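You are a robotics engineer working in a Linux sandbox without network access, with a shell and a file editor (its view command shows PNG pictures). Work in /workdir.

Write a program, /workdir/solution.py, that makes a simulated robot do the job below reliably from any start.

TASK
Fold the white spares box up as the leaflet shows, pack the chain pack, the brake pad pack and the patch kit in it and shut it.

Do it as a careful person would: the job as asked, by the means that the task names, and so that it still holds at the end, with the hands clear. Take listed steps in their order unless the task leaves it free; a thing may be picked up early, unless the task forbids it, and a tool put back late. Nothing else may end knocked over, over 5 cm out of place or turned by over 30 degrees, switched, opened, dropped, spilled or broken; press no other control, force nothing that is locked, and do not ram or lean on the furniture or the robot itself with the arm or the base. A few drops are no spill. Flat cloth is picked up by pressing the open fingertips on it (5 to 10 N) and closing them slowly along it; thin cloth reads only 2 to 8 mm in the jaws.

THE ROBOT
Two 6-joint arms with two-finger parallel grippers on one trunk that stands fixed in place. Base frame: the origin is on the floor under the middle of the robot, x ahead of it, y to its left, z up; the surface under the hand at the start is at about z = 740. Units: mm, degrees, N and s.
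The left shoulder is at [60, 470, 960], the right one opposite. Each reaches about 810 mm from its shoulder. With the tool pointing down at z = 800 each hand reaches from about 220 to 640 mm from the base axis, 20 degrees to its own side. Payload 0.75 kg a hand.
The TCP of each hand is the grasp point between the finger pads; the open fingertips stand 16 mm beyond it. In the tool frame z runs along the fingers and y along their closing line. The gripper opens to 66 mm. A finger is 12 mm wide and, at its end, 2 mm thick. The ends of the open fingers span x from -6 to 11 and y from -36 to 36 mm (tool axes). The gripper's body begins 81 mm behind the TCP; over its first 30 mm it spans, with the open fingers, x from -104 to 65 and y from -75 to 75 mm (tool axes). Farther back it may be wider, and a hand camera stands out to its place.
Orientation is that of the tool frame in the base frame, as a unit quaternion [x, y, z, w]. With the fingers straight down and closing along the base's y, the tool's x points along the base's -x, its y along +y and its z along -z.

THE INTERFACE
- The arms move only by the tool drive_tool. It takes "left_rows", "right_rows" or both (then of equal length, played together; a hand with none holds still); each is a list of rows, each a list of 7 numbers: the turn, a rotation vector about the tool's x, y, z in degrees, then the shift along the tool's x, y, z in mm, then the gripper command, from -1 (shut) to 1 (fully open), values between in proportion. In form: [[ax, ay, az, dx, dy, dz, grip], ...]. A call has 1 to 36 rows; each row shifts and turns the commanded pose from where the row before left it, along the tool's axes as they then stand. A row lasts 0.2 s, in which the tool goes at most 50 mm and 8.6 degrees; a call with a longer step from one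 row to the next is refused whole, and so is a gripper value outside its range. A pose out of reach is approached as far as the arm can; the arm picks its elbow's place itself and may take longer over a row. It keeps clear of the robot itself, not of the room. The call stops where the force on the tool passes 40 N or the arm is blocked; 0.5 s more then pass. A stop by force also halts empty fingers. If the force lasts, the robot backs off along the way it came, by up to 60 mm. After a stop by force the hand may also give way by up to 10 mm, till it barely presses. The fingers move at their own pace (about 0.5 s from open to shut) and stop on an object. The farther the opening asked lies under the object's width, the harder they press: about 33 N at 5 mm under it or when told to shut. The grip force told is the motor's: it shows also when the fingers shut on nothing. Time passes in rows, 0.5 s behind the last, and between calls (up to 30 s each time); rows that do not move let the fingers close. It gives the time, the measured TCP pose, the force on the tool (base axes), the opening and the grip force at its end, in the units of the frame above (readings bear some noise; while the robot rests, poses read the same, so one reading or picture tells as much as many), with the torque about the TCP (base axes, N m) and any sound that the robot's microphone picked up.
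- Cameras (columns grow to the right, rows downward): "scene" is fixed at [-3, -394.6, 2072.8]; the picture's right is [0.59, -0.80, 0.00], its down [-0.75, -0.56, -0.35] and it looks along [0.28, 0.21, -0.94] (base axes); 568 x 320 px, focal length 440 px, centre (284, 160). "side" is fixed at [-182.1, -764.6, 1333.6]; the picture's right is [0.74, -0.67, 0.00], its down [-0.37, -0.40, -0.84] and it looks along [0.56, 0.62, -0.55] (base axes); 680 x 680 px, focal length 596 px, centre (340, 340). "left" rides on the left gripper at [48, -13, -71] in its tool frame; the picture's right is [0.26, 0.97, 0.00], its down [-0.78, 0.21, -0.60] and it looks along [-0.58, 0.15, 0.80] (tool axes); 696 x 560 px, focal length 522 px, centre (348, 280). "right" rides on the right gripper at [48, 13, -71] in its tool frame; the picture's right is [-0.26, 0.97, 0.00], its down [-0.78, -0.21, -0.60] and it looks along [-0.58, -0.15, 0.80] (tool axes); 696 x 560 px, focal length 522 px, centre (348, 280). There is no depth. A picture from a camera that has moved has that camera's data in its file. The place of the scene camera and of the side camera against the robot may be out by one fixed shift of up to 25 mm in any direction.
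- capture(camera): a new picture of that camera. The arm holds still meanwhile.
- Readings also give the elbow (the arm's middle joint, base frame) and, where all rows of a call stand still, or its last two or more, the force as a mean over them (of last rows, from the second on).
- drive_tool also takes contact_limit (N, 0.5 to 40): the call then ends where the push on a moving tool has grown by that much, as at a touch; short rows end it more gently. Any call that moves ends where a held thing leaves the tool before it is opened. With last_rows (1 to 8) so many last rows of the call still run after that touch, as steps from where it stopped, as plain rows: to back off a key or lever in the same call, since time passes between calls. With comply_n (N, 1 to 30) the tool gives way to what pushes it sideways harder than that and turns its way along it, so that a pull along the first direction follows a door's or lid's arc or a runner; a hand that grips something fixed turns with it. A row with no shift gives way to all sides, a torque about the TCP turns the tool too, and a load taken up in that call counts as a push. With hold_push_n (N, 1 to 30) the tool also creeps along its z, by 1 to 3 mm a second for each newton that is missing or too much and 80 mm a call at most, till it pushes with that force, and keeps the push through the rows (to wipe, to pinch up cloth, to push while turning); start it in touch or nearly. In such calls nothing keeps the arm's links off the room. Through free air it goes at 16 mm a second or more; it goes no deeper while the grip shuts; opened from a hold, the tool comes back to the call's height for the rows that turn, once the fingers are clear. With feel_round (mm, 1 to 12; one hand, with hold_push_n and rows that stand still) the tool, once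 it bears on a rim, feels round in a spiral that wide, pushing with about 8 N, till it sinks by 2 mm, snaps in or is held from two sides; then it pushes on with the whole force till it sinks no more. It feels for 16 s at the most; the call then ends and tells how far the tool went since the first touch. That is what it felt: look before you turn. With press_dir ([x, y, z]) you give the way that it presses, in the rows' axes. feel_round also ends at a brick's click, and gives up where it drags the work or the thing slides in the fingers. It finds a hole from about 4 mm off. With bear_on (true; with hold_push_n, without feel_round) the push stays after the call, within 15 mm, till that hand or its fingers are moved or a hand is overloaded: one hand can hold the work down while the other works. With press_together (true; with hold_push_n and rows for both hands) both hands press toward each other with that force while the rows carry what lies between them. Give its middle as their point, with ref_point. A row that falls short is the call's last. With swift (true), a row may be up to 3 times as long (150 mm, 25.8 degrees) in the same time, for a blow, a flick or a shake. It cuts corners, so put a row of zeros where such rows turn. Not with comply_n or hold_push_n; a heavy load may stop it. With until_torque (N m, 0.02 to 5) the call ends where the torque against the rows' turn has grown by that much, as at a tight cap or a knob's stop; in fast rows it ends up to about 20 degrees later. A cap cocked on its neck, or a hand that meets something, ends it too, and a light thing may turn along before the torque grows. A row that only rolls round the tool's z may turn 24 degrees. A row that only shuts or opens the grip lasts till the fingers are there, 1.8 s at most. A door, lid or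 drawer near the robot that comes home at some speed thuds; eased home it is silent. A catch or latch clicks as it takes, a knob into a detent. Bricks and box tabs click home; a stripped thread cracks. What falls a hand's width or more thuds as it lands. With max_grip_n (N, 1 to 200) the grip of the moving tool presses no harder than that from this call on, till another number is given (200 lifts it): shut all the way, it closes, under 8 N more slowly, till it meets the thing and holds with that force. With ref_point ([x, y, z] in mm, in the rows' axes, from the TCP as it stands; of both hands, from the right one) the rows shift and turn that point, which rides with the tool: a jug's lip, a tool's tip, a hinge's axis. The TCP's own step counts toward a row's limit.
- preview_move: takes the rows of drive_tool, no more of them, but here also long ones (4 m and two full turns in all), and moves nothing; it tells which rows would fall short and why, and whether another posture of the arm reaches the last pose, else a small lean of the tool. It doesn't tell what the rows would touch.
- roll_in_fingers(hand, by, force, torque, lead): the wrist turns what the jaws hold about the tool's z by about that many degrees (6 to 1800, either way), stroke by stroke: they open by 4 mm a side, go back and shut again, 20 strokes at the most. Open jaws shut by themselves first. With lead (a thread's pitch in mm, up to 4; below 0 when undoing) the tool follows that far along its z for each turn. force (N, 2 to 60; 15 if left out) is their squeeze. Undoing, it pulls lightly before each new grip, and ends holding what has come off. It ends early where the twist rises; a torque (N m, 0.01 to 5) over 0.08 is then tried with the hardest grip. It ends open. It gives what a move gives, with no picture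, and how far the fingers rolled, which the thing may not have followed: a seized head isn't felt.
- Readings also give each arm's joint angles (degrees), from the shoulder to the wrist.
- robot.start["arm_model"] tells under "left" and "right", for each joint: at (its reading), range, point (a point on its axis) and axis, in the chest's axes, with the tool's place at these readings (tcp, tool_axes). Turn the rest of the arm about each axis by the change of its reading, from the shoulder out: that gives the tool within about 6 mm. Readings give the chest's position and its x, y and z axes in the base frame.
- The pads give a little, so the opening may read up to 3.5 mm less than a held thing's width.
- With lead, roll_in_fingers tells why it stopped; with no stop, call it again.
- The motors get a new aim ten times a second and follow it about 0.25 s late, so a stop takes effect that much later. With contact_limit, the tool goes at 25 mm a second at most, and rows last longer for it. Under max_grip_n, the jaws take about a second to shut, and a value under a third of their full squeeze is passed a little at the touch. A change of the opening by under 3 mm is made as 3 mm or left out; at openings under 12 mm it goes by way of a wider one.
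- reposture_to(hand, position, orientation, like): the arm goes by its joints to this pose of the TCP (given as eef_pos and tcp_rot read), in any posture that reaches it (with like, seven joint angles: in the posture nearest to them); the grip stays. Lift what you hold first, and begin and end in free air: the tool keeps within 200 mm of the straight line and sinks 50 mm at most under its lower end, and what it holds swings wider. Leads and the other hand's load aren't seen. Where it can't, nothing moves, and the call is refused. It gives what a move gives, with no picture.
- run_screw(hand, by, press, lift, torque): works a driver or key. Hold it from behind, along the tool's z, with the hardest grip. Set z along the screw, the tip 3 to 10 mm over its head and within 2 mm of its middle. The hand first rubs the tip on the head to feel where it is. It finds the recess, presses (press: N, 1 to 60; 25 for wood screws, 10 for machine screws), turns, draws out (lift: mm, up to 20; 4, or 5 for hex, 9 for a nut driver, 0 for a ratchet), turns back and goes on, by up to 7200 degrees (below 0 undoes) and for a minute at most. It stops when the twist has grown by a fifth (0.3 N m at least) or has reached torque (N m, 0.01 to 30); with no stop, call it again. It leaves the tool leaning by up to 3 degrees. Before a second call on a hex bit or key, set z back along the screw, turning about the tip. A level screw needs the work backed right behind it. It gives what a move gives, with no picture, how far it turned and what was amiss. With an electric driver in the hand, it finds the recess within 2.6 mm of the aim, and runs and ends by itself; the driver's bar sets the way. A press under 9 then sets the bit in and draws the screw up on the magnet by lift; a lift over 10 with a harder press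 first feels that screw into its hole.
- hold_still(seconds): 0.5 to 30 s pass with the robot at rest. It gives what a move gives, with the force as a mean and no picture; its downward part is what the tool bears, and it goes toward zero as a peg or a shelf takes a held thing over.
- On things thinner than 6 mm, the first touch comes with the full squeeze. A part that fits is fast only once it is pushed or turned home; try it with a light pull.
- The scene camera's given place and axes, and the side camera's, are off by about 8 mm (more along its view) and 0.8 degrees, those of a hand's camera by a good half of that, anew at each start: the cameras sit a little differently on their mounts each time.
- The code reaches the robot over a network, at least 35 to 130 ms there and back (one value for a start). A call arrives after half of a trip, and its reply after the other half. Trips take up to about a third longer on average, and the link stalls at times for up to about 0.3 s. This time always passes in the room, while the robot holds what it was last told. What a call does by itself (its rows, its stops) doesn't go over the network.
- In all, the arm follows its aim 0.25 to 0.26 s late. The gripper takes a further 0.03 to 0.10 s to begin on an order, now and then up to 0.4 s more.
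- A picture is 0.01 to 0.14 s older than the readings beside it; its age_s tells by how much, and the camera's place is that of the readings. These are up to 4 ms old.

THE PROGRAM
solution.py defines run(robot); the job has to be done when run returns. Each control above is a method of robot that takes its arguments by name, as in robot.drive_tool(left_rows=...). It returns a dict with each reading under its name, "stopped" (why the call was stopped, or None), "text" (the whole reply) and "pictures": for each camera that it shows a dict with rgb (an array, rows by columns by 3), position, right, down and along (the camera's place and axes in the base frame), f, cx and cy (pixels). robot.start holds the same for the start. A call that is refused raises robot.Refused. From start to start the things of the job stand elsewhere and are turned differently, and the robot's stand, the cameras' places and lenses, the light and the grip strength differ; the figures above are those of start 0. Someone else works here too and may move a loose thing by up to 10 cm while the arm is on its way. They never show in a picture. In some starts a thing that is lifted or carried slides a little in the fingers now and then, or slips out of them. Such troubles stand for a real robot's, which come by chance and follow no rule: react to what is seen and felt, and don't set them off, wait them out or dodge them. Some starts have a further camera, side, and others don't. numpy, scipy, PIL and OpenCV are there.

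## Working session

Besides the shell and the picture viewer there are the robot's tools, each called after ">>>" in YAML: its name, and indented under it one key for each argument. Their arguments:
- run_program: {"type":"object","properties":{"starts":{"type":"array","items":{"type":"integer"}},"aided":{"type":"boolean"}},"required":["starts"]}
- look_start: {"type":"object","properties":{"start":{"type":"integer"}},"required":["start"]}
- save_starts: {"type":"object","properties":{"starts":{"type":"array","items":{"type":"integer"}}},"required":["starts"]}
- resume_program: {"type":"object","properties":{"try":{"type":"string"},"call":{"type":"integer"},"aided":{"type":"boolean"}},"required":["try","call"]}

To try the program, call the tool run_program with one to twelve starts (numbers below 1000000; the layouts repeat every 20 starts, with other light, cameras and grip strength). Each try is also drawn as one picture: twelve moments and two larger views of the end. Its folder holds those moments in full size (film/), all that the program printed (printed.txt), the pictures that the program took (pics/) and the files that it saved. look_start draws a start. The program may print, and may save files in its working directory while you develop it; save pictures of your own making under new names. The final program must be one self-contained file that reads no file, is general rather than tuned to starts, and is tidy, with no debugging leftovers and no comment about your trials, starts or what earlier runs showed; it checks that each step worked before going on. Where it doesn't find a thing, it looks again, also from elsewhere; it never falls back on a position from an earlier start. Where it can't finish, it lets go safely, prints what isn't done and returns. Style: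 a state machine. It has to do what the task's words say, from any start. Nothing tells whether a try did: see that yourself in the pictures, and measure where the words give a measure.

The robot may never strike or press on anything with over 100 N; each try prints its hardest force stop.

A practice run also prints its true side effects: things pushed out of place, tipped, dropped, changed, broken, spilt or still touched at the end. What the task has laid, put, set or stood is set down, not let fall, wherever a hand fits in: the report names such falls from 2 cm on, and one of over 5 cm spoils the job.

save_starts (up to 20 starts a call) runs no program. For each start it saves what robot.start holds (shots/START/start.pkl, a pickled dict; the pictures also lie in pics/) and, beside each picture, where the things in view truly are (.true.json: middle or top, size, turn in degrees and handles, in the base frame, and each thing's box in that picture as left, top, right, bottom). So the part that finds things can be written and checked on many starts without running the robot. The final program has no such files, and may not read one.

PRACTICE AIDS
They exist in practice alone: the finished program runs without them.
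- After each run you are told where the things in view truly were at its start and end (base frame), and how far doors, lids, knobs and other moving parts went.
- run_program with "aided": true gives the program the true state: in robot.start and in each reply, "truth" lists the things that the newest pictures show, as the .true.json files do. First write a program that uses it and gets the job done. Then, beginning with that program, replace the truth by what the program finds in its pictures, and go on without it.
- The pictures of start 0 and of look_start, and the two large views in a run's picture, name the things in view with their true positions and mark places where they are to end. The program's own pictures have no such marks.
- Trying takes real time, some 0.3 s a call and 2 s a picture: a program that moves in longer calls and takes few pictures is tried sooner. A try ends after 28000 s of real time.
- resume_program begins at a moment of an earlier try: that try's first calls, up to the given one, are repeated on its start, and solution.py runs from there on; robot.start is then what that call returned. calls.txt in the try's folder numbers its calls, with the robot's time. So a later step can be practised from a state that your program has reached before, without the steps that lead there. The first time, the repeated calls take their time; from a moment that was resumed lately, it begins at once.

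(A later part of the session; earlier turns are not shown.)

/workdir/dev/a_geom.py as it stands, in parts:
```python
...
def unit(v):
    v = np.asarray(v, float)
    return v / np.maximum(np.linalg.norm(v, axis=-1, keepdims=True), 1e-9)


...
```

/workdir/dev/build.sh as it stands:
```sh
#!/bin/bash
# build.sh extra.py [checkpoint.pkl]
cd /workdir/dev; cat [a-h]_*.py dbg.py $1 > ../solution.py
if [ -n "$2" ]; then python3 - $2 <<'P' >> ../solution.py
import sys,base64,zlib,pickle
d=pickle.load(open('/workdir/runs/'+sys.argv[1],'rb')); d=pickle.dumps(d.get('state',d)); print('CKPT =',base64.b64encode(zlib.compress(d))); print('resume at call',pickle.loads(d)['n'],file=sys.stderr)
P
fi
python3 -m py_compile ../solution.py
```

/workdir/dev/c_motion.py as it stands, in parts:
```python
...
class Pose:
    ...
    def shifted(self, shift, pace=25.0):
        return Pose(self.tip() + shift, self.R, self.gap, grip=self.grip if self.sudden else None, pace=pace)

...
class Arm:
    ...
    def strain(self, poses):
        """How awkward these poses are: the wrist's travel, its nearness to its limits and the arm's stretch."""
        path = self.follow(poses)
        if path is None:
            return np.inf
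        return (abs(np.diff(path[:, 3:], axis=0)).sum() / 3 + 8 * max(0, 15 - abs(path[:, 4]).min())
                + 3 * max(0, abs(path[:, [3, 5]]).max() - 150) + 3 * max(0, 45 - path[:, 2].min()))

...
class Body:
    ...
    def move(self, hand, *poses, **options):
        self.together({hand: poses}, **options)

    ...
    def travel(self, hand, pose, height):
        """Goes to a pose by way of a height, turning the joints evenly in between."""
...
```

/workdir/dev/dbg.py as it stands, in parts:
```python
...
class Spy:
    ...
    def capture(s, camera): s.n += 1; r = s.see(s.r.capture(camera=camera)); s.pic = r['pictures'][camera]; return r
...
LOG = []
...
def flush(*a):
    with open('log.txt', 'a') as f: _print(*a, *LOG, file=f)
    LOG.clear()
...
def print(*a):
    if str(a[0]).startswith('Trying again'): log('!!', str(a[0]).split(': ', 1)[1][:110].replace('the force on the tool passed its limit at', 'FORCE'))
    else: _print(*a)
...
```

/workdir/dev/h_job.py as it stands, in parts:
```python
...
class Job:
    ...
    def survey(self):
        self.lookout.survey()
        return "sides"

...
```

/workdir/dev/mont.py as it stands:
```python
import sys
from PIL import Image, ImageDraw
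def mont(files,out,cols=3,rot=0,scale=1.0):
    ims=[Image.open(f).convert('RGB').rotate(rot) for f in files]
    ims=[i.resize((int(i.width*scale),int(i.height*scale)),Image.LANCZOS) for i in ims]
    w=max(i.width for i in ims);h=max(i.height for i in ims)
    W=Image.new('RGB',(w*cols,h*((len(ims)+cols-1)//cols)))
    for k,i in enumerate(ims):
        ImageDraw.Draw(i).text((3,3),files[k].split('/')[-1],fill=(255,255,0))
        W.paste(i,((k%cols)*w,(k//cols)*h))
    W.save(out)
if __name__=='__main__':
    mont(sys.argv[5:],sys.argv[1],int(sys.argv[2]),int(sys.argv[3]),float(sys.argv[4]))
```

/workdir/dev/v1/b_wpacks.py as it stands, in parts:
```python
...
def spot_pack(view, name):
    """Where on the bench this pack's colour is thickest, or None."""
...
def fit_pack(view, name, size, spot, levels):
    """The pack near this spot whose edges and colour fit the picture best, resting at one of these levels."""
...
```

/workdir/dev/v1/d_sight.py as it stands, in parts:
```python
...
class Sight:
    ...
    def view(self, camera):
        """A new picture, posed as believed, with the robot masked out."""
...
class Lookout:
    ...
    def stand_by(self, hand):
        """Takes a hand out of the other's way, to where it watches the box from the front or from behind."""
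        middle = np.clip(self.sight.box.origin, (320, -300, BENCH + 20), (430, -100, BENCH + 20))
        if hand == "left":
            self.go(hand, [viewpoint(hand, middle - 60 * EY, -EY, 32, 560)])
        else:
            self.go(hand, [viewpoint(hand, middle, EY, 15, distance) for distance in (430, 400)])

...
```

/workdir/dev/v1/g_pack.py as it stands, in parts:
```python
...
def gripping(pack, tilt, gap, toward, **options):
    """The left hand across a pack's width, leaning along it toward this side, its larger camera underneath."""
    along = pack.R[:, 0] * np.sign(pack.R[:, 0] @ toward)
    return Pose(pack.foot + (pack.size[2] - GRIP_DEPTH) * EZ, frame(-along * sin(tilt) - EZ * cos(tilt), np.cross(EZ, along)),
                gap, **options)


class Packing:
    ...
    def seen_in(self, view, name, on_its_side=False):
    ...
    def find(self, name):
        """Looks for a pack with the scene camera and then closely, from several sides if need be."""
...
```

View /workdir/tmp/m.png

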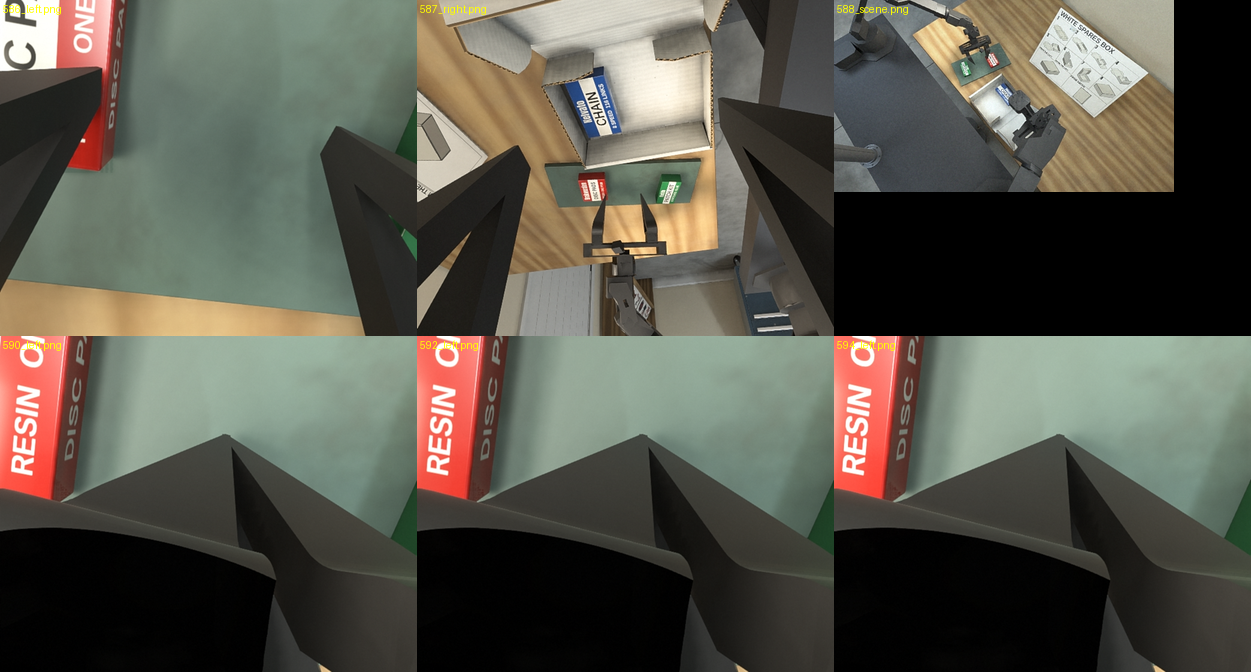

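```bash
cd /workdir && cat > solution.py <<'EOF'
import numpy as np
def show(tag, s):
    print(tag, 't', s['time_s'], 'pos', s['left_eef_pos'], 'rot', s['left_tcp_rot'], 'F', s['left_wrist_force'], 'gap', s['left_finger_gap'], 'sq', s['left_grip_force'], 'stopped', s.get('stopped'))
    for t in s.get("truth") or []:
        if 'brake' in t['name']: print('   ', {k: v for k, v in t.items() if k not in ('box',)})
def run(robot):
    show('start', robot.start)
    print(robot.start['text'][:300])
    show('cap', {**robot.start, **robot.capture(camera='left')})
    robot.capture(camera='right')
EOF
```

```text
(no output)
```

>>> resume_program:
  try: "122_start232"
  call: 532
  aided: true

```text
start 232: the program ran to its end; ended at 1252 s after 2 calls; force stops 0; side effects: spare pads is still touched; picture: runs/124_start232/film.png
truly, at the start (base frame, mm): white spares box middle [422.0, -220.0, 741.0], turned 177.0 degrees; chain pack middle [494.0, 67.0, 759.0], turned -102.0 degrees; white spares box inside top [422.0, -222.0, 743.0], turned 177.0 degrees; brake pad pack middle [408.0, 87.0, 758.0], turned -105.0 degrees; patch kit middle [326.0, 106.0, 758.0], turned -109.0 degrees; spares board middle [408.0, 87.0, 744.0], turned -103.0 degrees; white spares box right side middle [299.0, -214.0, 741.0], turned to 0.0 degrees (shut 90.0, open 0.0); white spares box right front ear middle [305.0, -106.0, 741.0], turned to -0.0 degrees (shut 90.0, open 0.0); white spares box front wall middle [428.0, -112.0, 741.0], turned to -0.0 degrees (shut 90.0, open 0.0); white spares box right back ear middle [293.0, -321.0, 741.0], turned to 0.0 degrees (shut 90.0, open 0.0); white spares box back wall middle [416.0, -329.0, 741.0], turned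 to -0.0 degrees (shut 90.0, open 0.0); white spares box wall top middle [429.0, -83.0, 741.0], turned to -0.0 degrees (shut 90.0, open 0.0); white spares box inner wall middle [431.0, -53.0, 741.0], turned to -0.0 degrees (shut 90.0, open 0.0); white spares box left side middle [545.0, -227.0, 741.0], turned to 0.0 degrees (shut 90.0, open 0.0); white spares box left front ear middle [551.0, -120.0, 741.0], turned to -0.0 degrees (shut 90.0, open 0.0); white spares box left back ear middle [539.0, -335.0, 741.0], turned to 0.0 degrees (shut 90.0, open 0.0)
truly, at the end (base frame, mm): white spares box middle [339.0, -123.0, 741.0], turned 178.0 degrees; chain pack middle [395.0, -127.0, 753.0], turned -92.0 degrees; white spares box inside top [339.0, -124.0, 743.0], turned 178.0 degrees; brake pad pack middle [425.0, 70.0, 777.0], turned -113.0 degrees; patch kit middle [326.0, 106.0, 758.0], turned -109.0 degrees; spares board middle [408.0, 87.0, 744.0], turned -103.0 degrees; white spares box left front ear middle [409.0, -46.0, 768.0], turned to 89.6 degrees (shut 90.0, open 0.0); white spares box lid flap middle [333.0, -348.0, 898.0], turned to 75.4 degrees (shut 90.0, open 0.0); white spares box front wall middle [342.0, -41.0, 768.0], turned to 89.5 degrees (shut 90.0, open 0.0); white spares box wall top middle [342.0, -44.0, 795.0], turned to 83.0 degrees (shut 90.0, open 0.0); white spares box inner wall middle [342.0, -48.0, 769.0], turned to 96.2 degrees (shut 90.0, open 0.0); white spares box right front ear middle [275.0, -42.0, 768.0], turned to 89.6 degrees (shut 90.0, open 0.0); white spares box right lid wing middle [244.0, -287.0, 845.0], turned to 94.4 degrees (shut 90.0, open 0.0); white spares box lid middle [334.0, -301.0, 828.0], turned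 to 0.1 degrees (shut 90.0, open 0.0); white spares box left side middle [436.0, -126.0, 768.0], turned to 89.9 degrees (shut 90.0, open 0.0); white spares box left lid wing middle [425.0, -293.0, 845.0], turned to 93.7 degrees (shut 90.0, open 0.0)
truly, parts that move: white spares box right side turns from 90 (shut) to 0 (open) degrees: 0 at the start, 0 to 0 on the way, 0 at the end; white spares box right front ear turns from 90 (shut) to 0 (open) degrees: -0 at the start, -0 to 89.6 on the way, 89.6 at the end; white spares box front wall turns from 90 (shut) to 0 (open) degrees: -0 at the start, -0 to 89.5 on the way, 89.5 at the end; white spares box right back ear turns from 90 (shut) to 0 (open) degrees: 0 at the start, 0 to 0 on the way, 0 at the end; white spares box back wall turns from 90 (shut) to 0 (open) degrees: -0 at the start, -0 to -0 on the way, -0 at the end; white spares box wall top turns from 90 (shut) to 0 (open) degrees: -0 at the start, -0 to 83 on the way, 83 at the end; white spares box inner wall turns from 90 (shut) to 0 (open) degrees: -0 at the start, -0 to 96.2 on the way, 96.2 at the end; white spares box left side turns from 90 (shut) to 0 (open) degrees: 0 at the start, 0 to 89.9 on the way, 89.9 at the end
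start t 1251.5 pos [422.1, 97.2, 780.9] rot [-0.617, 0.755, -0.128, -0.182] F [0.4, -0.2, 7.0] gap 0.0 sq 15.2 stopped None
    {'name': 'brake pad pack', 'centre': [425.0, 70.0, 777.0], 'size': [70.0, 48.0, 18.0], 'yaw': -113.0, 'tilt': 68, 'foot_top_z': [749.0, 806.0]}
time_s: 1251.5
left_eef_pos: [422.1, 97.2, 780.9]
left_tcp_rot: [-0.617, 0.755, -0.128, -0.182]
left_wrist_force: [0.4, -0.2, 7.0]
left_mean force: [0.65, -0.15, 7.76]
left_wrist_torque: [0.05, -0.31, 0.0]
left_finger_gap: 0.0
left_grip_force: 15.2
left_joint angles: [36.9, 41.8, 0.0, 85.8, 33.2, 47
cap t 1251.5 pos [422.1, 97.2, 780.9] rot [-0.617, 0.755, -0.128, -0.182] F [0.4, -0.2, 7.0] gap 0.0 sq 15.2 stopped None
    {'name': 'brake pad pack', 'centre': [425.0, 70.0, 777.0], 'size': [70.0, 48.0, 18.0], 'yaw': -113.0, 'tilt': 68, 'foot_top_z': [749.0, 806.0]}
```

```bash
cd /workdir && grep -n '#dev' dev/g_pack.py | cut -c1-330; for s in 236 239; do ls runs/122_start$s/pics/*_scene.png | sed 's/.*\///' | tail -8 | tr '\n' ' '; echo; done; grep -n -i 'brake\|left the tool' runs/121_start227/log.txt | tail -8 | cut -c1-400
```

```text
39:        t = self.body.robot.things.get(name) #dev
40:        if t and (within or pack.score > .5): log(f'{name[:2]}{view.camera[0]}{"S" * on_its_side}{pack.score:.2f}', (pack.foot - vec(*t['centre'][:2], t['foot_top_z'][0])).round(), f"{wrap(2 * (pack.yaw - t['yaw'])) / 2:.0f}") #dev
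101:            if self.over_floor(pack.foot): log('AT', self.in_box_frame(pack.foot).round(), f'{pack.yaw:.0f} c{cost:.0f}') #dev
121:            log(f'g{self.arm.gap:.1f}N{self.arm.squeeze:.0f}') #dev
131:        log('err', self.sight.box.R.T @ (self.arm.pose().tip() - down.tip()), f'g{self.arm.gap:.1f}') #dev
000_scene.png 003_scene.png 588_scene.png 607_scene.png 623_scene.png 645_scene.png 661_scene.png 
000_scene.png 003_scene.png 568_scene.png 585_scene.png 606_scene.png 621_scene.png 
18:169 thumb NS  > x=410 NS=18  s3F24 (left the tool) 18/g46/N0/A-0/F4
63:589  >  | chl1.13 [5. 0. 0.] -0 chl1.16 [5. 1. 0.] -0 err [ 3.2 -0.7  2.1] g51.5 chr0.96 [7. 1. 0.] -0 brl1.23 [5. 1. 0.] 0 brl1.27 [5. 1. 0.] 0 (left the tool) g0.0N0 !! the brake pad pack is not squarely between the fingers
64:608  >  | brr1.09 [7. 4. 0.] 0 brl1.02 [5. 2. 0.] 0 brl1.27 [6. 2. 0.] -1 (left the tool) g28.3N0 !! the brake pad pack is not squarely between the fingers
```

```bash
cd /workdir && cat dev/dbg.py | cut -c1-260
```

```text
# ---- development helpers
import base64, json, pickle, time, zlib
from PIL import Image
np.set_printoptions(suppress=True, precision=1, linewidth=200)
TRUE_NAMES = {'front wall': 'front', 'wall top': 'rim', 'inner wall': 'inner', 'back wall': 'back', 'lid': 'lid', 'lid flap': 'flap',
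              'left side': 'far side', 'right side': 'near side', 'left front ear': 'far front ear', 'left back ear': 'far back ear',
              'right front ear': 'near front ear', 'right back ear': 'near back ear', 'left lid wing': 'far wing', 'right lid wing': 'near wing'}
SHORT = {n: ''.join(w[0] for w in n.split()).upper() if ' ' in n else n for n in CREASES}
def true_values(things):
    v = {}; piv = {}
    for t in things or []:
        n = t['name'].replace('white spares box', '').strip()
        if n == '' and 'centre' in t:
            v.update(x=t['centre'][0], y=t['centre'][1], yaw=wrap(t['yaw'] + 180), tilt=t['tilt'])
        elif n in TRUE_NAMES: v[TRUE_NAMES[n]] = t['now']; piv[TRUE_NAMES[n]] = np.array(t['pivot'])
    if 'x' in v and not v['tilt']:
        b = Box(**{k: x for k, x in v.items() if k != 'tilt'})
        P = [(b.crease(n)[0][:2], p[:2], b.crease(n)[1][:2]) for n, p in piv.items() if n in ('front', 'back', 'far side', 'near side') or
             (abs(v.get('back', 9)) + abs(v.get('lid', 9)) < 1 and n in ('lid', 'flap', 'far wing', 'near wing'))]
        A = [[1, 0, 0], [0, 1, 0], [0, 0, 1]]; y = [0, 0, 0]
        for m, p, a in P:
            d = m - b.origin[:2]
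            for nrm in [vec(-a[1], a[0])] + ([a] if abs((p - m) @ a) < 3 else []):
                A.append([*nrm, np.radians(nrm @ (-d[1], d[0]))]); y.append((p - m) @ nrm)
        s = np.linalg.lstsq(np.array(A), np.array(y), rcond=None)[0]
        v['x'] += s[0]; v['y'] += s[1]; v['yaw'] += s[2]
    return v
def brief(v):
    return ' '.join(f"{SHORT.get(k,k)}={x:.0f}" for k, x in v.items() if k in ('x', 'y', 'yaw') or (k not in ('z','roll','pitch') and abs(x) > 1.5))
def overlay(fit):
    fit.apply(np.r_[fit.values - fit.prior, np.zeros(6 * len(fit.views))]); ims = []; n = 0
    for view, e in zip(fit.views, fit.edges):
        im = np.ascontiguousarray((view.rgb * np.where(view.hidden > 0, .7, 1)[..., None]).astype(np.uint8))
        for i, q in enumerate(view.project(place(fit.box, e.panel, e.flat))):
            c = ((255, 0, 0) if e.polarity[i] else (255, 0, 255)) if not fit.hit[n + i] else (0, 200, 0) if e.polarity[i] else (0, 120, 255)
            cv2.circle(im, (int(q[0]), int(q[1])), 2 if view.rgb.shape[0] > 400 else 0, c, -1)
        n += len(e.panel); ims.append(im)
    return ims


class Spy:
    """Wraps the robot: keeps the newest truth and counts calls."""
    def __init__(s, robot):
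        s.r = robot; s.start = robot.start; s.Refused = robot.Refused; s.T = {}; s.last = robot.start; s.things = {}; s.n = 0; s.pic = None
        s.see(robot.start)
    def see(s, reply):
        s.fresh = true_values(reply.get('truth')); s.T.update(s.fresh)
        for t in reply.get('truth') or []: s.things[t['name']] = t
        return reply
    def capture(s, camera): s.n += 1; r = s.see(s.r.capture(camera=camera)); s.pic = r['pictures'][camera]; return r
    def drive_tool(s, **k):
        if JOB: CALLS.append((s.n + 1, JOB[0].state, ACT[0], {h: (a.q, a.offset, a.gap) for h, a in JOB[0].body.arms.items()}, list(PATHS)))
        PATHS.clear(); s.n += 1; s.last = s.see(s.r.drive_tool(**k)); return s.last
    def hold_still(s, **k): s.n += 1; s.last = s.see(s.r.hold_still(**k)); return s.last
    def reposture_to(s, **k): s.n += 1; s.last = s.see(s.r.reposture_to(**k)); return s.last
    def __getattr__(s, n): return getattr(s.r, n)

def state_of(job):
    S = job.sight
    return dict(n=job.body.robot.n, T=dict(job.body.robot.T), sight={k: copy.deepcopy(v) for k, v in S.__dict__.items() if k not in ('body', 'look', 'fit', 'healed', 'belied')},
                job={k: copy.deepcopy(v) for k, v in job.__dict__.items() if isinstance(v, (dict, list, set, int, float, str, tuple, np.ndarray)) and k not in ('arms',)},
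                arms={h: {k: (dict(v.__dict__) if k == 'aim' else copy.deepcopy(v)) for k, v in a.__dict__.items()} for h, a in job.body.arms.items()})
def load_state(job, st):
    job.sight.guesses = []
    if st['job']['state'] in list(STEPS)[5:]: job.folds.clicks_due = 0
    job.body.robot.n = st['n']; job.body.robot.T = {**st['T'], **job.body.robot.T}; job.sight.__dict__.update(st['sight']); job.__dict__.update(st['job'])
    for h, a in job.body.arms.items():
        for k, v in st['arms'][h].items():
            if k == 'aim': a.aim.__dict__.update(v)
            else: setattr(a, k, v)
def checkpoint(job, name):
    pickle.dump(state_of(job), open(f'ck_{name}.pkl', 'wb')); flush(f'== {name} @{job.body.robot.n} t={job.body.robot.last["time_s"]:.0f}')
def restore(job):
    if 'CKPT' in globals(): load_state(job, pickle.loads(zlib.decompress(base64.b64decode(CKPT)))); return True
def errors_of(job, k=1):
    S, T = job.sight, job.body.robot.T
    err = {n: S.box[n] - x for n, x in T.items() if n not in ('tilt', 'inner')}
    if 'inner' in T: err['inner'] = bend(S.box, 'inner') - T['inner'] - T['rim']
    return {n: e for n, e in err.items() if abs(e) > max(k * (11 if n in 'xy' else 2.2 if n == 'yaw' else 10 if n == 'rim' else 5), 3 * S.doubt(n))}
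def take_truth(job, names=None):
    S = job.sight
    for k, x in job.body.robot.T.items():
        if k != 'tilt' and (names is None or k in names or (k in ('rim', 'inner') and {'rim', 'inner'} & set(names))): S.expect(k, x, 3 if k in 'xy' else 1 if k == 'yaw' else 1.5)
def shorten(e): return ' '.join(f'{SHORT.get(k,k)}{x:+.0f}' for k, x in e.items())
def watch(job, fix=True):
    """Logs each look and each act; with the truth at hand it reports errors and (fix) mends gross ones."""
    S, r, look, inspect = job.sight, job.body.robot, job.sight.look, job.lookout.inspect
    def spy_look(*cameras, **k):
        st = state_of(job); shots = {c: r.capture(camera=c) for c in cameras}; r.capture = lambda camera: shots[camera]
        try: ok = look(*cameras, **k)
        finally: del r.capture
        pics = {c: {n: (cv2.imencode('.png', v)[1] if n == 'rgb' else v) for n, v in shot['pictures'][c].items()} for c, shot in shots.items()}
        pickle.dump(dict(state=st, pics=pics, kw=k, T=dict(r.T), ok=ok), open(f'look_{r.n:03d}.pkl', 'wb'))
        err = errors_of(job) if r.n > 12 else {}
        if ok is False or (ok and err and err.keys() != WRONG.keys()): log(f"<{r.n}{''.join(c[0] for c in cameras)}", shorten(err) if ok else 'NOFIT', '>')
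        if ok: WRONG.clear(); WRONG.update(err)
        return ok
    def spy_inspect():
        n = r.n
        try: inspect()
        finally:
            err = errors_of(job, 1.8)
            if err and fix: log('FIX', shorten(err)); take_truth(job, err)
            T = r.T or job.sight.box.values; new = {k: x for k, x in T.items() if abs(x - SEEN.get(k, 0)) > (4 if k in 'xy' else 2) and k not in ('z', 'roll', 'pitch')}; SEEN.update(new)
            flush(n, ACT[0], '>', ' '.join(f'{SHORT.get(k,k)}={x:.0f}' for k, x in new.items()), '|' * ((r.n - n) // 3 - 0)); ACT[0] = ''
    S.look = spy_look; job.lookout.inspect = spy_inspect
    def named(obj, name):
        f = getattr(obj, name)
        def g(*a, **k): ACT[0] += name[:5] + ' ' + (SHORT.get(a[0], a[0][:5]) + ' ' if a and isinstance(a[0], str) else ''); return f(*a, **k)
        setattr(obj, name, g)
    for name in 'thumb_stroke fold_over pinch_and_lean shove carry fold_ear lever_inner_wall roll_front press_tabs_again lift_lid raise_lid shut_lid'.split(): named(job.folds, name)
WRONG, SEEN, ACT = {}, {}, ['']
LOG = []
def log(*a): LOG.append(' '.join(str(x) for x in a))
def flush(*a):
    with open('log.txt', 'a') as f: _print(*a, *LOG, file=f)
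    LOG.clear()
_print = print
def print(*a):
    if str(a[0]).startswith('Trying again'): log('!!', str(a[0]).split(': ', 1)[1][:110].replace('the force on the tool passed its limit at', 'FORCE'))
    else: _print(*a)
def where(self, H, name):
    arm = self.arms['right']; d = arm.pose().tip(H.inner) - H.origin
    T = self.body.robot.T; extra = f"{T['front']:.0f},{T['rim']:.0f},{T['inner']:.0f}" if name in ('inner', 'front') else f"{T.get(name, -1):.0f}"
    log(f"{extra}/g{arm.gap:.0f}/N{arm.squeeze:.0f}/A{d@H.out:.0f}/F{arm.force[2]:.0f}")
def show(self, k):
    T = self.body.robot.T; arm = self.arms['left']; P = arm.pose(); H = Hinge(self.sight.box, 'front'); a, b = (P.tip(f) - H.origin for f in (1, -1))
    lean = np.degrees(np.arctan2(P.R[:, 2] @ H.out, -P.R[:, 2] @ H.up))
    log(f"{k}:{T['front']:.0f},{T['rim']:.0f},{T['inner']:.0f}/{T['far side']:.0f},{T['near side']:.0f} g{arm.gap:.0f}N{arm.squeeze:.0f}i{b@H.up:.0f}")
JOB, LAGS, PATHS, CALLS = [], [], [], []
def begin(job): pass
STOP, FIX, SETBACKS, TURNS = "done", False, 12, MOST_TURNS
def run(robot):
    job = Job(Spy(robot)); watch(job, FIX); restore(job); JOB.append(job)
    globals()['MOST_TURNS'] = TURNS
    if 'CKPT' in globals(): job.turns.clear(); SEEN.update(job.body.robot.T)
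    if STOP != 'done': setattr(job, STOP, lambda: 'done')
    recover = job.recover; left = [SETBACKS]
    def limited():
        left[0] -= 1
        if left[0] <= 0: raise StopIteration
        recover()
    job.recover = limited; roll = job.folds.roll_front; rolls = []
    def few_rolls():
        rolls.append(1)
        if len(rolls) > 2: raise StopIteration
        return roll()
    job.folds.roll_front = few_rolls
    try:
        if not begin(job): job.run()
    except StopIteration: pass
    finally: flush(brief(job.body.robot.T)); pickle.dump(CALLS, open('paths.pkl', 'wb'))
```

```bash
cd /workdir && f() { ls runs/122_start$1/pics/*_left.png | awk -F/ -v a=$2 -v b=$3 '{split($NF,p,"_"); if (p[1]+0>=a && p[1]+0<=b) print}'; }; python3 dev/mont.py tmp/m.png 5 0 0.42 $(f 236 607 630 | head -5) $(f 239 585 612 | head -5); grep -n -A14 -E '^5(4[0-9]|5[0-9]) ' runs/122_start239/calls.txt | head -0; awk '$1>=545 && $1<=590' runs/122_start236/calls.txt | tr '\n' ';'; echo; awk '$1>=520 && $1<=560' runs/122_start239/calls.txt | tr '\n' ';'
```

```text
545 1301.6 s drive_tool;546 1303.8 s drive_tool;547 1303.8 s capture;548 1303.9 s capture;549 1309.8 s drive_tool;550 1309.9 s capture;551 1317.7 s drive_tool;552 1319.0 s drive_tool;553 1319.1 s capture;554 1320.8 s drive_tool;555 1320.8 s capture;556 1323.2 s drive_tool;557 1324.4 s drive_tool;558 1326.5 s drive_tool;559 1328.9 s drive_tool;560 1328.9 s capture;561 1330.7 s drive_tool;562 1332.1 s drive_tool;563 1333.1 s drive_tool;564 1334.8 s drive_tool;565 1334.9 s capture;566 1335.2 s capture;567 1338.0 s drive_tool;568 1338.1 s capture;569 1339.6 s drive_tool;570 1339.6 s capture;571 1341.6 s drive_tool;572 1342.9 s drive_tool;573 1344.0 s hold_still;574 1345.0 s hold_still;575 1346.1 s hold_still;576 1347.7 s drive_tool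;577 1348.4 s reposture_to;578 1349.2 s reposture_to;579 1357.0 s drive_tool;580 1357.9 s drive_tool;581 1358.0 s capture;582 1358.0 s capture;583 1359.4 s drive_tool;584 1359.5 s capture;585 1367.4 s drive_tool;586 1369.6 s drive_tool;587 1369.7 s capture;588 1369.9 s capture;589 1372.5 s drive_tool;590 1372.6 s capture;
520 1235.8 s drive_tool;521 1236.6 s drive_tool;522 1237.6 s hold_still;523 1239.3 s drive_tool;524 1242.3 s drive_tool;525 1242.3 s capture;526 1244.0 s drive_tool;527 1245.4 s drive_tool;528 1246.3 s drive_tool;529 1248.1 s drive_tool;530 1248.1 s capture;531 1248.5 s capture;532 1251.1 s drive_tool;533 1251.2 s capture;534 1253.3 s drive_tool;535 1253.4 s capture;536 1255.3 s drive_tool;537 1256.3 s drive_tool;538 1257.3 s hold_still;539 1258.4 s hold_still;540 1259.4 s hold_still;541 1260.5 s hold_still;542 1262.0 s drive_tool;543 1262.8 s reposture_to;544 1263.6 s reposture_to;545 1271.0 s drive_tool;546 1271.0 s capture;547 1271.1 s capture;548 1271.4 s capture;549 1279.3 s drive_tool;550 1281.5 s drive_tool;551 1281.5 s capture;552 1281.8 s capture;553 1284.3 s drive_tool;554 1284.4 s capture;555 1286.5 s drive_tool;556 1286.6 s capture;557 1288.5 s drive_tool;558 1290.8 s drive_tool;559 1292.5 s drive_tool;560 1295.5 s drive_tool;
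```

View /workdir/tmp/m.png

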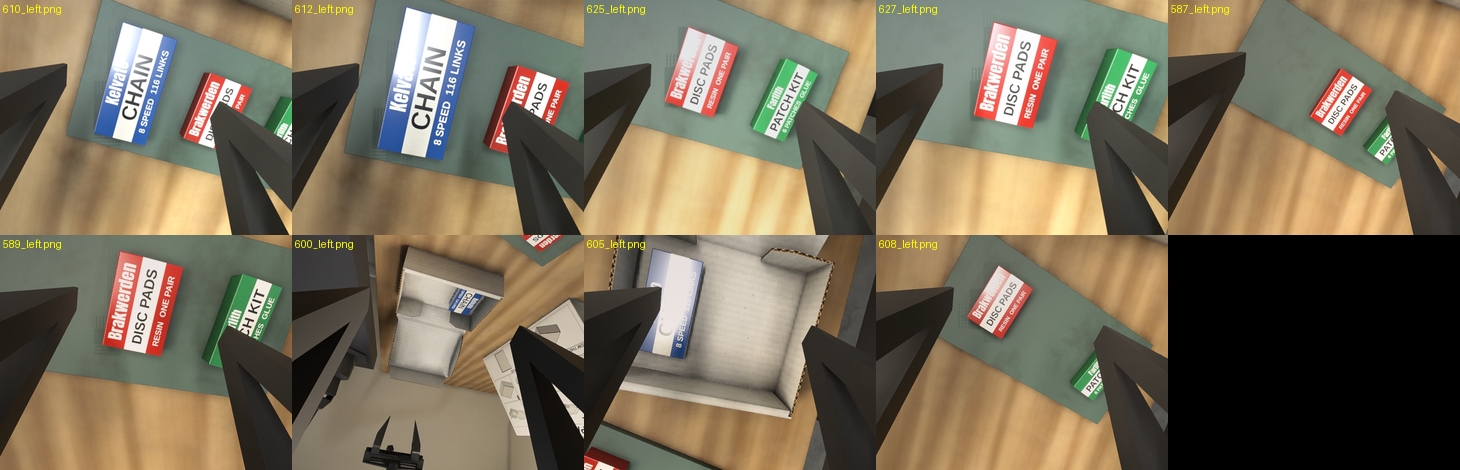

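```bash
cd /workdir
sed -n 88,112p dev/g_pack.py; grep -n 'def view' -A22 dev/d_sight.py; grep -n 'def survey' -B1 -A28 dev/d_sight.py dev/e_hinge.py dev/f_folds.py | cut -c1-200; grep -n contact_limit dev/[a-h]_*.py | cut -c1-200
```

```text
        side = np.sign(u) * (abs(u) > 40)
        edge, turn = box.at(u - side * size[1] / 2, v, CARD), rot(box.v, -15 * side)
        return Pose(edge + turn @ (level.tip() - edge), turn @ level.R, size[1], grip=0)

    def pick(self, name):
        """Takes a pack in the way that suits its berth. Returns the hand's pose and its tilt."""
        pack = self.find(name)
        for _ in range(3):
            gap = min(FULL_GAP, pack.size[1] + (9 if self.over_floor(pack.foot) else 18))
            toward = unit(SHOULDER["left"] - pack.foot) + EY
            cost, tilt = min((t + sum(self.arm.strain([pose.shifted(80 * EZ), pose]) for pose in (
                gripping(pack, t, gap, toward), self.setting_down(name, t))), t) for t in (22, 28, 34))
            fingers = self.in_box_frame(np.array([gripping(pack, tilt, gap, toward).tip(finger) for finger in (1, -1)]))
            if self.over_floor(pack.foot): log('AT', self.in_box_frame(pack.foot).round(), f'{pack.yaw:.0f} c{cost:.0f}') #dev
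            if self.over_floor(pack.foot) and (cost == np.inf or (abs(fingers) > FINGER_ROOM + (pack.foot[2] - FLOOR) / 2).any()):
                self.drag(pack, 30 * unit((self.sight.box.origin - pack.foot) * (1, 1, 0)))
                raise Setback(f"the {name} lay where the fingers don't get at it")
            self.body.travel("left", gripping(pack, tilt, gap, toward).shifted(80 * EZ), SAFE)
            again = self.seen_in(self.sight.view("left"), name) or self.find(name)
            moved, pack = np.linalg.norm(again.foot - pack.foot), again
            if moved < 20:
                break
        pose = gripping(pack, tilt, gap, toward, pace=10)
        self.body.move("left", pose.shifted(25 * EZ), pose)
        self.body.grip("left", Pose(pose.tip(), pose.R, gap, grip=0), force=GENTLE)
73:    def view(self, camera):
74-        """A new picture, posed as believed, with the robot masked out."""
75-        picture = self.body.robot.capture(camera=camera)["pictures"][camera]
76-        if camera in HANDS:
77-            arm = self.body.arms[camera]
78-            p, R = chain(camera, arm.q)[:2]
79-            turn, place_in_tool = self.mounts[camera]
80-            view = View(picture, R @ turn, p + R @ place_in_tool, (0.4, 0.15), p)
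81-            view.basis = jacobian(camera, arm.q)
82-            self.drift(camera)
83-        else:
84-            error = self.values[OF_CAMERA[camera]]
85-            axes = np.column_stack([picture[key] for key in ("right", "down", "along")])
86-            view = View(picture, from_rotvec(error[3:]) @ axes, picture["position"] + error[:3], (0.3, 0.02))
87-            view.basis = np.eye(6)
88-        view.camera = camera
89-        for hand, arm in self.body.arms.items():
90-            p, R = chain(hand, arm.q)[:2]
91-            parts = gripper_parts(hand, arm.gap)
92-            if hand == camera:
93-                view.hide([part @ R.T + p for part in parts[:4]], 8)
94-            else:
95-                view.hide([part @ R.T + p for part in parts] + arm_parts(hand, arm.q), 10 if camera in HANDS else 4)
--
160:def viewpoint(hand, target, heading, tilt, distance):
161-    """An open hand whose camera looks at a target along a heading, past the fingertips."""
162-    turn, place_in_tool = MOUNT[hand]
163-    R = frame(heading * sin(tilt) - EZ * cos(tilt), np.cross(EZ, heading))
164-    return Pose(target + R @ (TIP - place_in_tool - distance * turn @ unit((0, -0.2, 1))), R, FULL_GAP)
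165-
166-
167-class Lookout:
168-    """Takes the hands' cameras to where they show the box."""
169-
170-    def __init__(self, body, sight):
171-        self.body, self.sight, self.arms = body, sight, body.arms
172-        self.pressing = set()
173-
174-    def go(self, hand, poses):
175-        """Goes to the first of these poses that is within easy reach."""
176-        pose = next((pose for pose in poses if self.arms[hand].strain([pose]) < 40), None)
177-        if pose is None:
178-            return False
179-        aim = self.arms[hand].aim
180-        if np.linalg.norm(pose.tip() - aim.tip()) > 30 or abs(pose.R - aim.R).max() > 0.15 or aim.grip < FULL_GAP:
181-            self.body.travel(hand, pose, self.sight.headroom() if hand == "right" else SAFE)
182-        return True
dev/d_sight.py-191-
dev/d_sight.py:192:    def survey(self):
dev/d_sight.py-193-        """Finds the blank, and learns from it where the hands and their cameras truly are."""
dev/d_sight.py-194-        sight = self.sight
dev/d_sight.py-195-        for hand in HANDS:
dev/d_sight.py-196-            self.body.anchor(hand)
dev/d_sight.py-197-        found = sight.look("scene")
dev/d_sight.py-198-        for hand in HANDS:
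dev/d_sight.py-199-            if not sight.learn_mount(hand):
dev/d_sight.py-200-                self.stand_by(hand)
dev/d_sight.py-201-                sight.learn_mount(hand)
dev/d_sight.py-202-        for hand in HANDS:
dev/d_sight.py-203-            if not found:
dev/d_sight.py-204-                self.stand_by(hand)
dev/d_sight.py-205-                found = sight.look("scene")
dev/d_sight.py-206-        if not found and not sight.look("right"):
dev/d_sight.py-207-            raise Setback("the blank is not to be seen")
dev/d_sight.py-208-        sight.look("right")
dev/d_sight.py-209-        self.stand_by("right")
dev/d_sight.py-210-        sight.look("right")
dev/d_sight.py-211-        for u, v, spin in ((0, 190, 0), (-40, 200, 70), (0, 200, -60)):
dev/d_sight.py-212-            tip = sight.box.at(u, v, 150)
dev/d_sight.py-213-            if self.go("left", [Pose(tip, leaning("left", tip, tilt, spin), FULL_GAP) for tilt in (22, 32)]):
dev/d_sight.py-214-                sight.look("left")
dev/d_sight.py-215-        self.stand_by("left")
dev/d_sight.py-216-        for u, v, spin in ((20, 60, 90), (20, -120, -80), (-40, 0, 0)):
dev/d_sight.py-217-            tip = sight.box.at(u, v, 170)
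dev/d_sight.py-218-            if self.go("right", [Pose(tip, rot(EZ, spin) @ DOWN, FULL_GAP), Pose(tip, leaning("right", tip, 25), FULL_GAP)]):
dev/d_sight.py-219-                sight.look("right")
dev/d_sight.py-220-
```

```bash
cd /workdir && cat > dev/t3.py <<'EOF'
def begin(job):
    job.lookout.survey(); job.lookout.stand_by('right')
    P, B, S = job.packing, job.body, job.sight
    for name in BERTHS:
        pack = P.find(name); gap = min(FULL_GAP, pack.size[1] + 18); toward = unit(SHOULDER["left"] - pack.foot) + EY
        tilt = min((t + P.arm.strain([gripping(pack, t, gap, toward).shifted(80 * EZ), gripping(pack, t, gap, toward)]), t) for t in (22, 28, 34))[1]
        B.travel("left", gripping(pack, tilt, gap, toward).shifted(80 * EZ), SAFE)
        pack = P.seen_in(S.view("left"), name) or P.find(name)
        pose = gripping(pack, tilt, gap, toward, pace=10); LOG.clear(); out = []
        for tag, shift in (('across', 30 * pack.R[:, 1] + 22 * EZ), ('along', 35 * pack.R[:, 0] + 22 * EZ), ('20', 20 * EZ), ('0', 0 * EZ)):
            B.move("left", pose.shifted(shift, 10)); view = S.view('left'); spot = spot_pack(view, name)
            pickle.dump((name, tag, view, pack.__dict__, B.robot.things.get(name)), open(f'v_{name[:2]}_{tag}.pkl', 'wb'))
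            f = spot is not None and fit_pack(view, name, PACKS[name], spot, (BOARD, BENCH))
            d = (f.foot - pack.foot) @ pack.R if f else None
            out.append(f"{tag}:" + (f"{f.score:.2f}({d[0]:.0f},{d[1]:.0f},{d[2]:.0f})" if f else 'none'))
        t = B.robot.things[name]; e = pack.foot[:2] - t['centre'][:2]
        LOG.clear(); flush(name[:2], *out, f"dz{P.arm.pose().tip()[2] - pose.tip()[2]:.1f} F{P.arm.force[2]:.0f} true({e[0]:.0f},{e[1]:.0f})")
        B.move("left", pose.shifted(80 * EZ))
    return True
EOF
dev/build.sh t3.py
```

```text
(no output)
```

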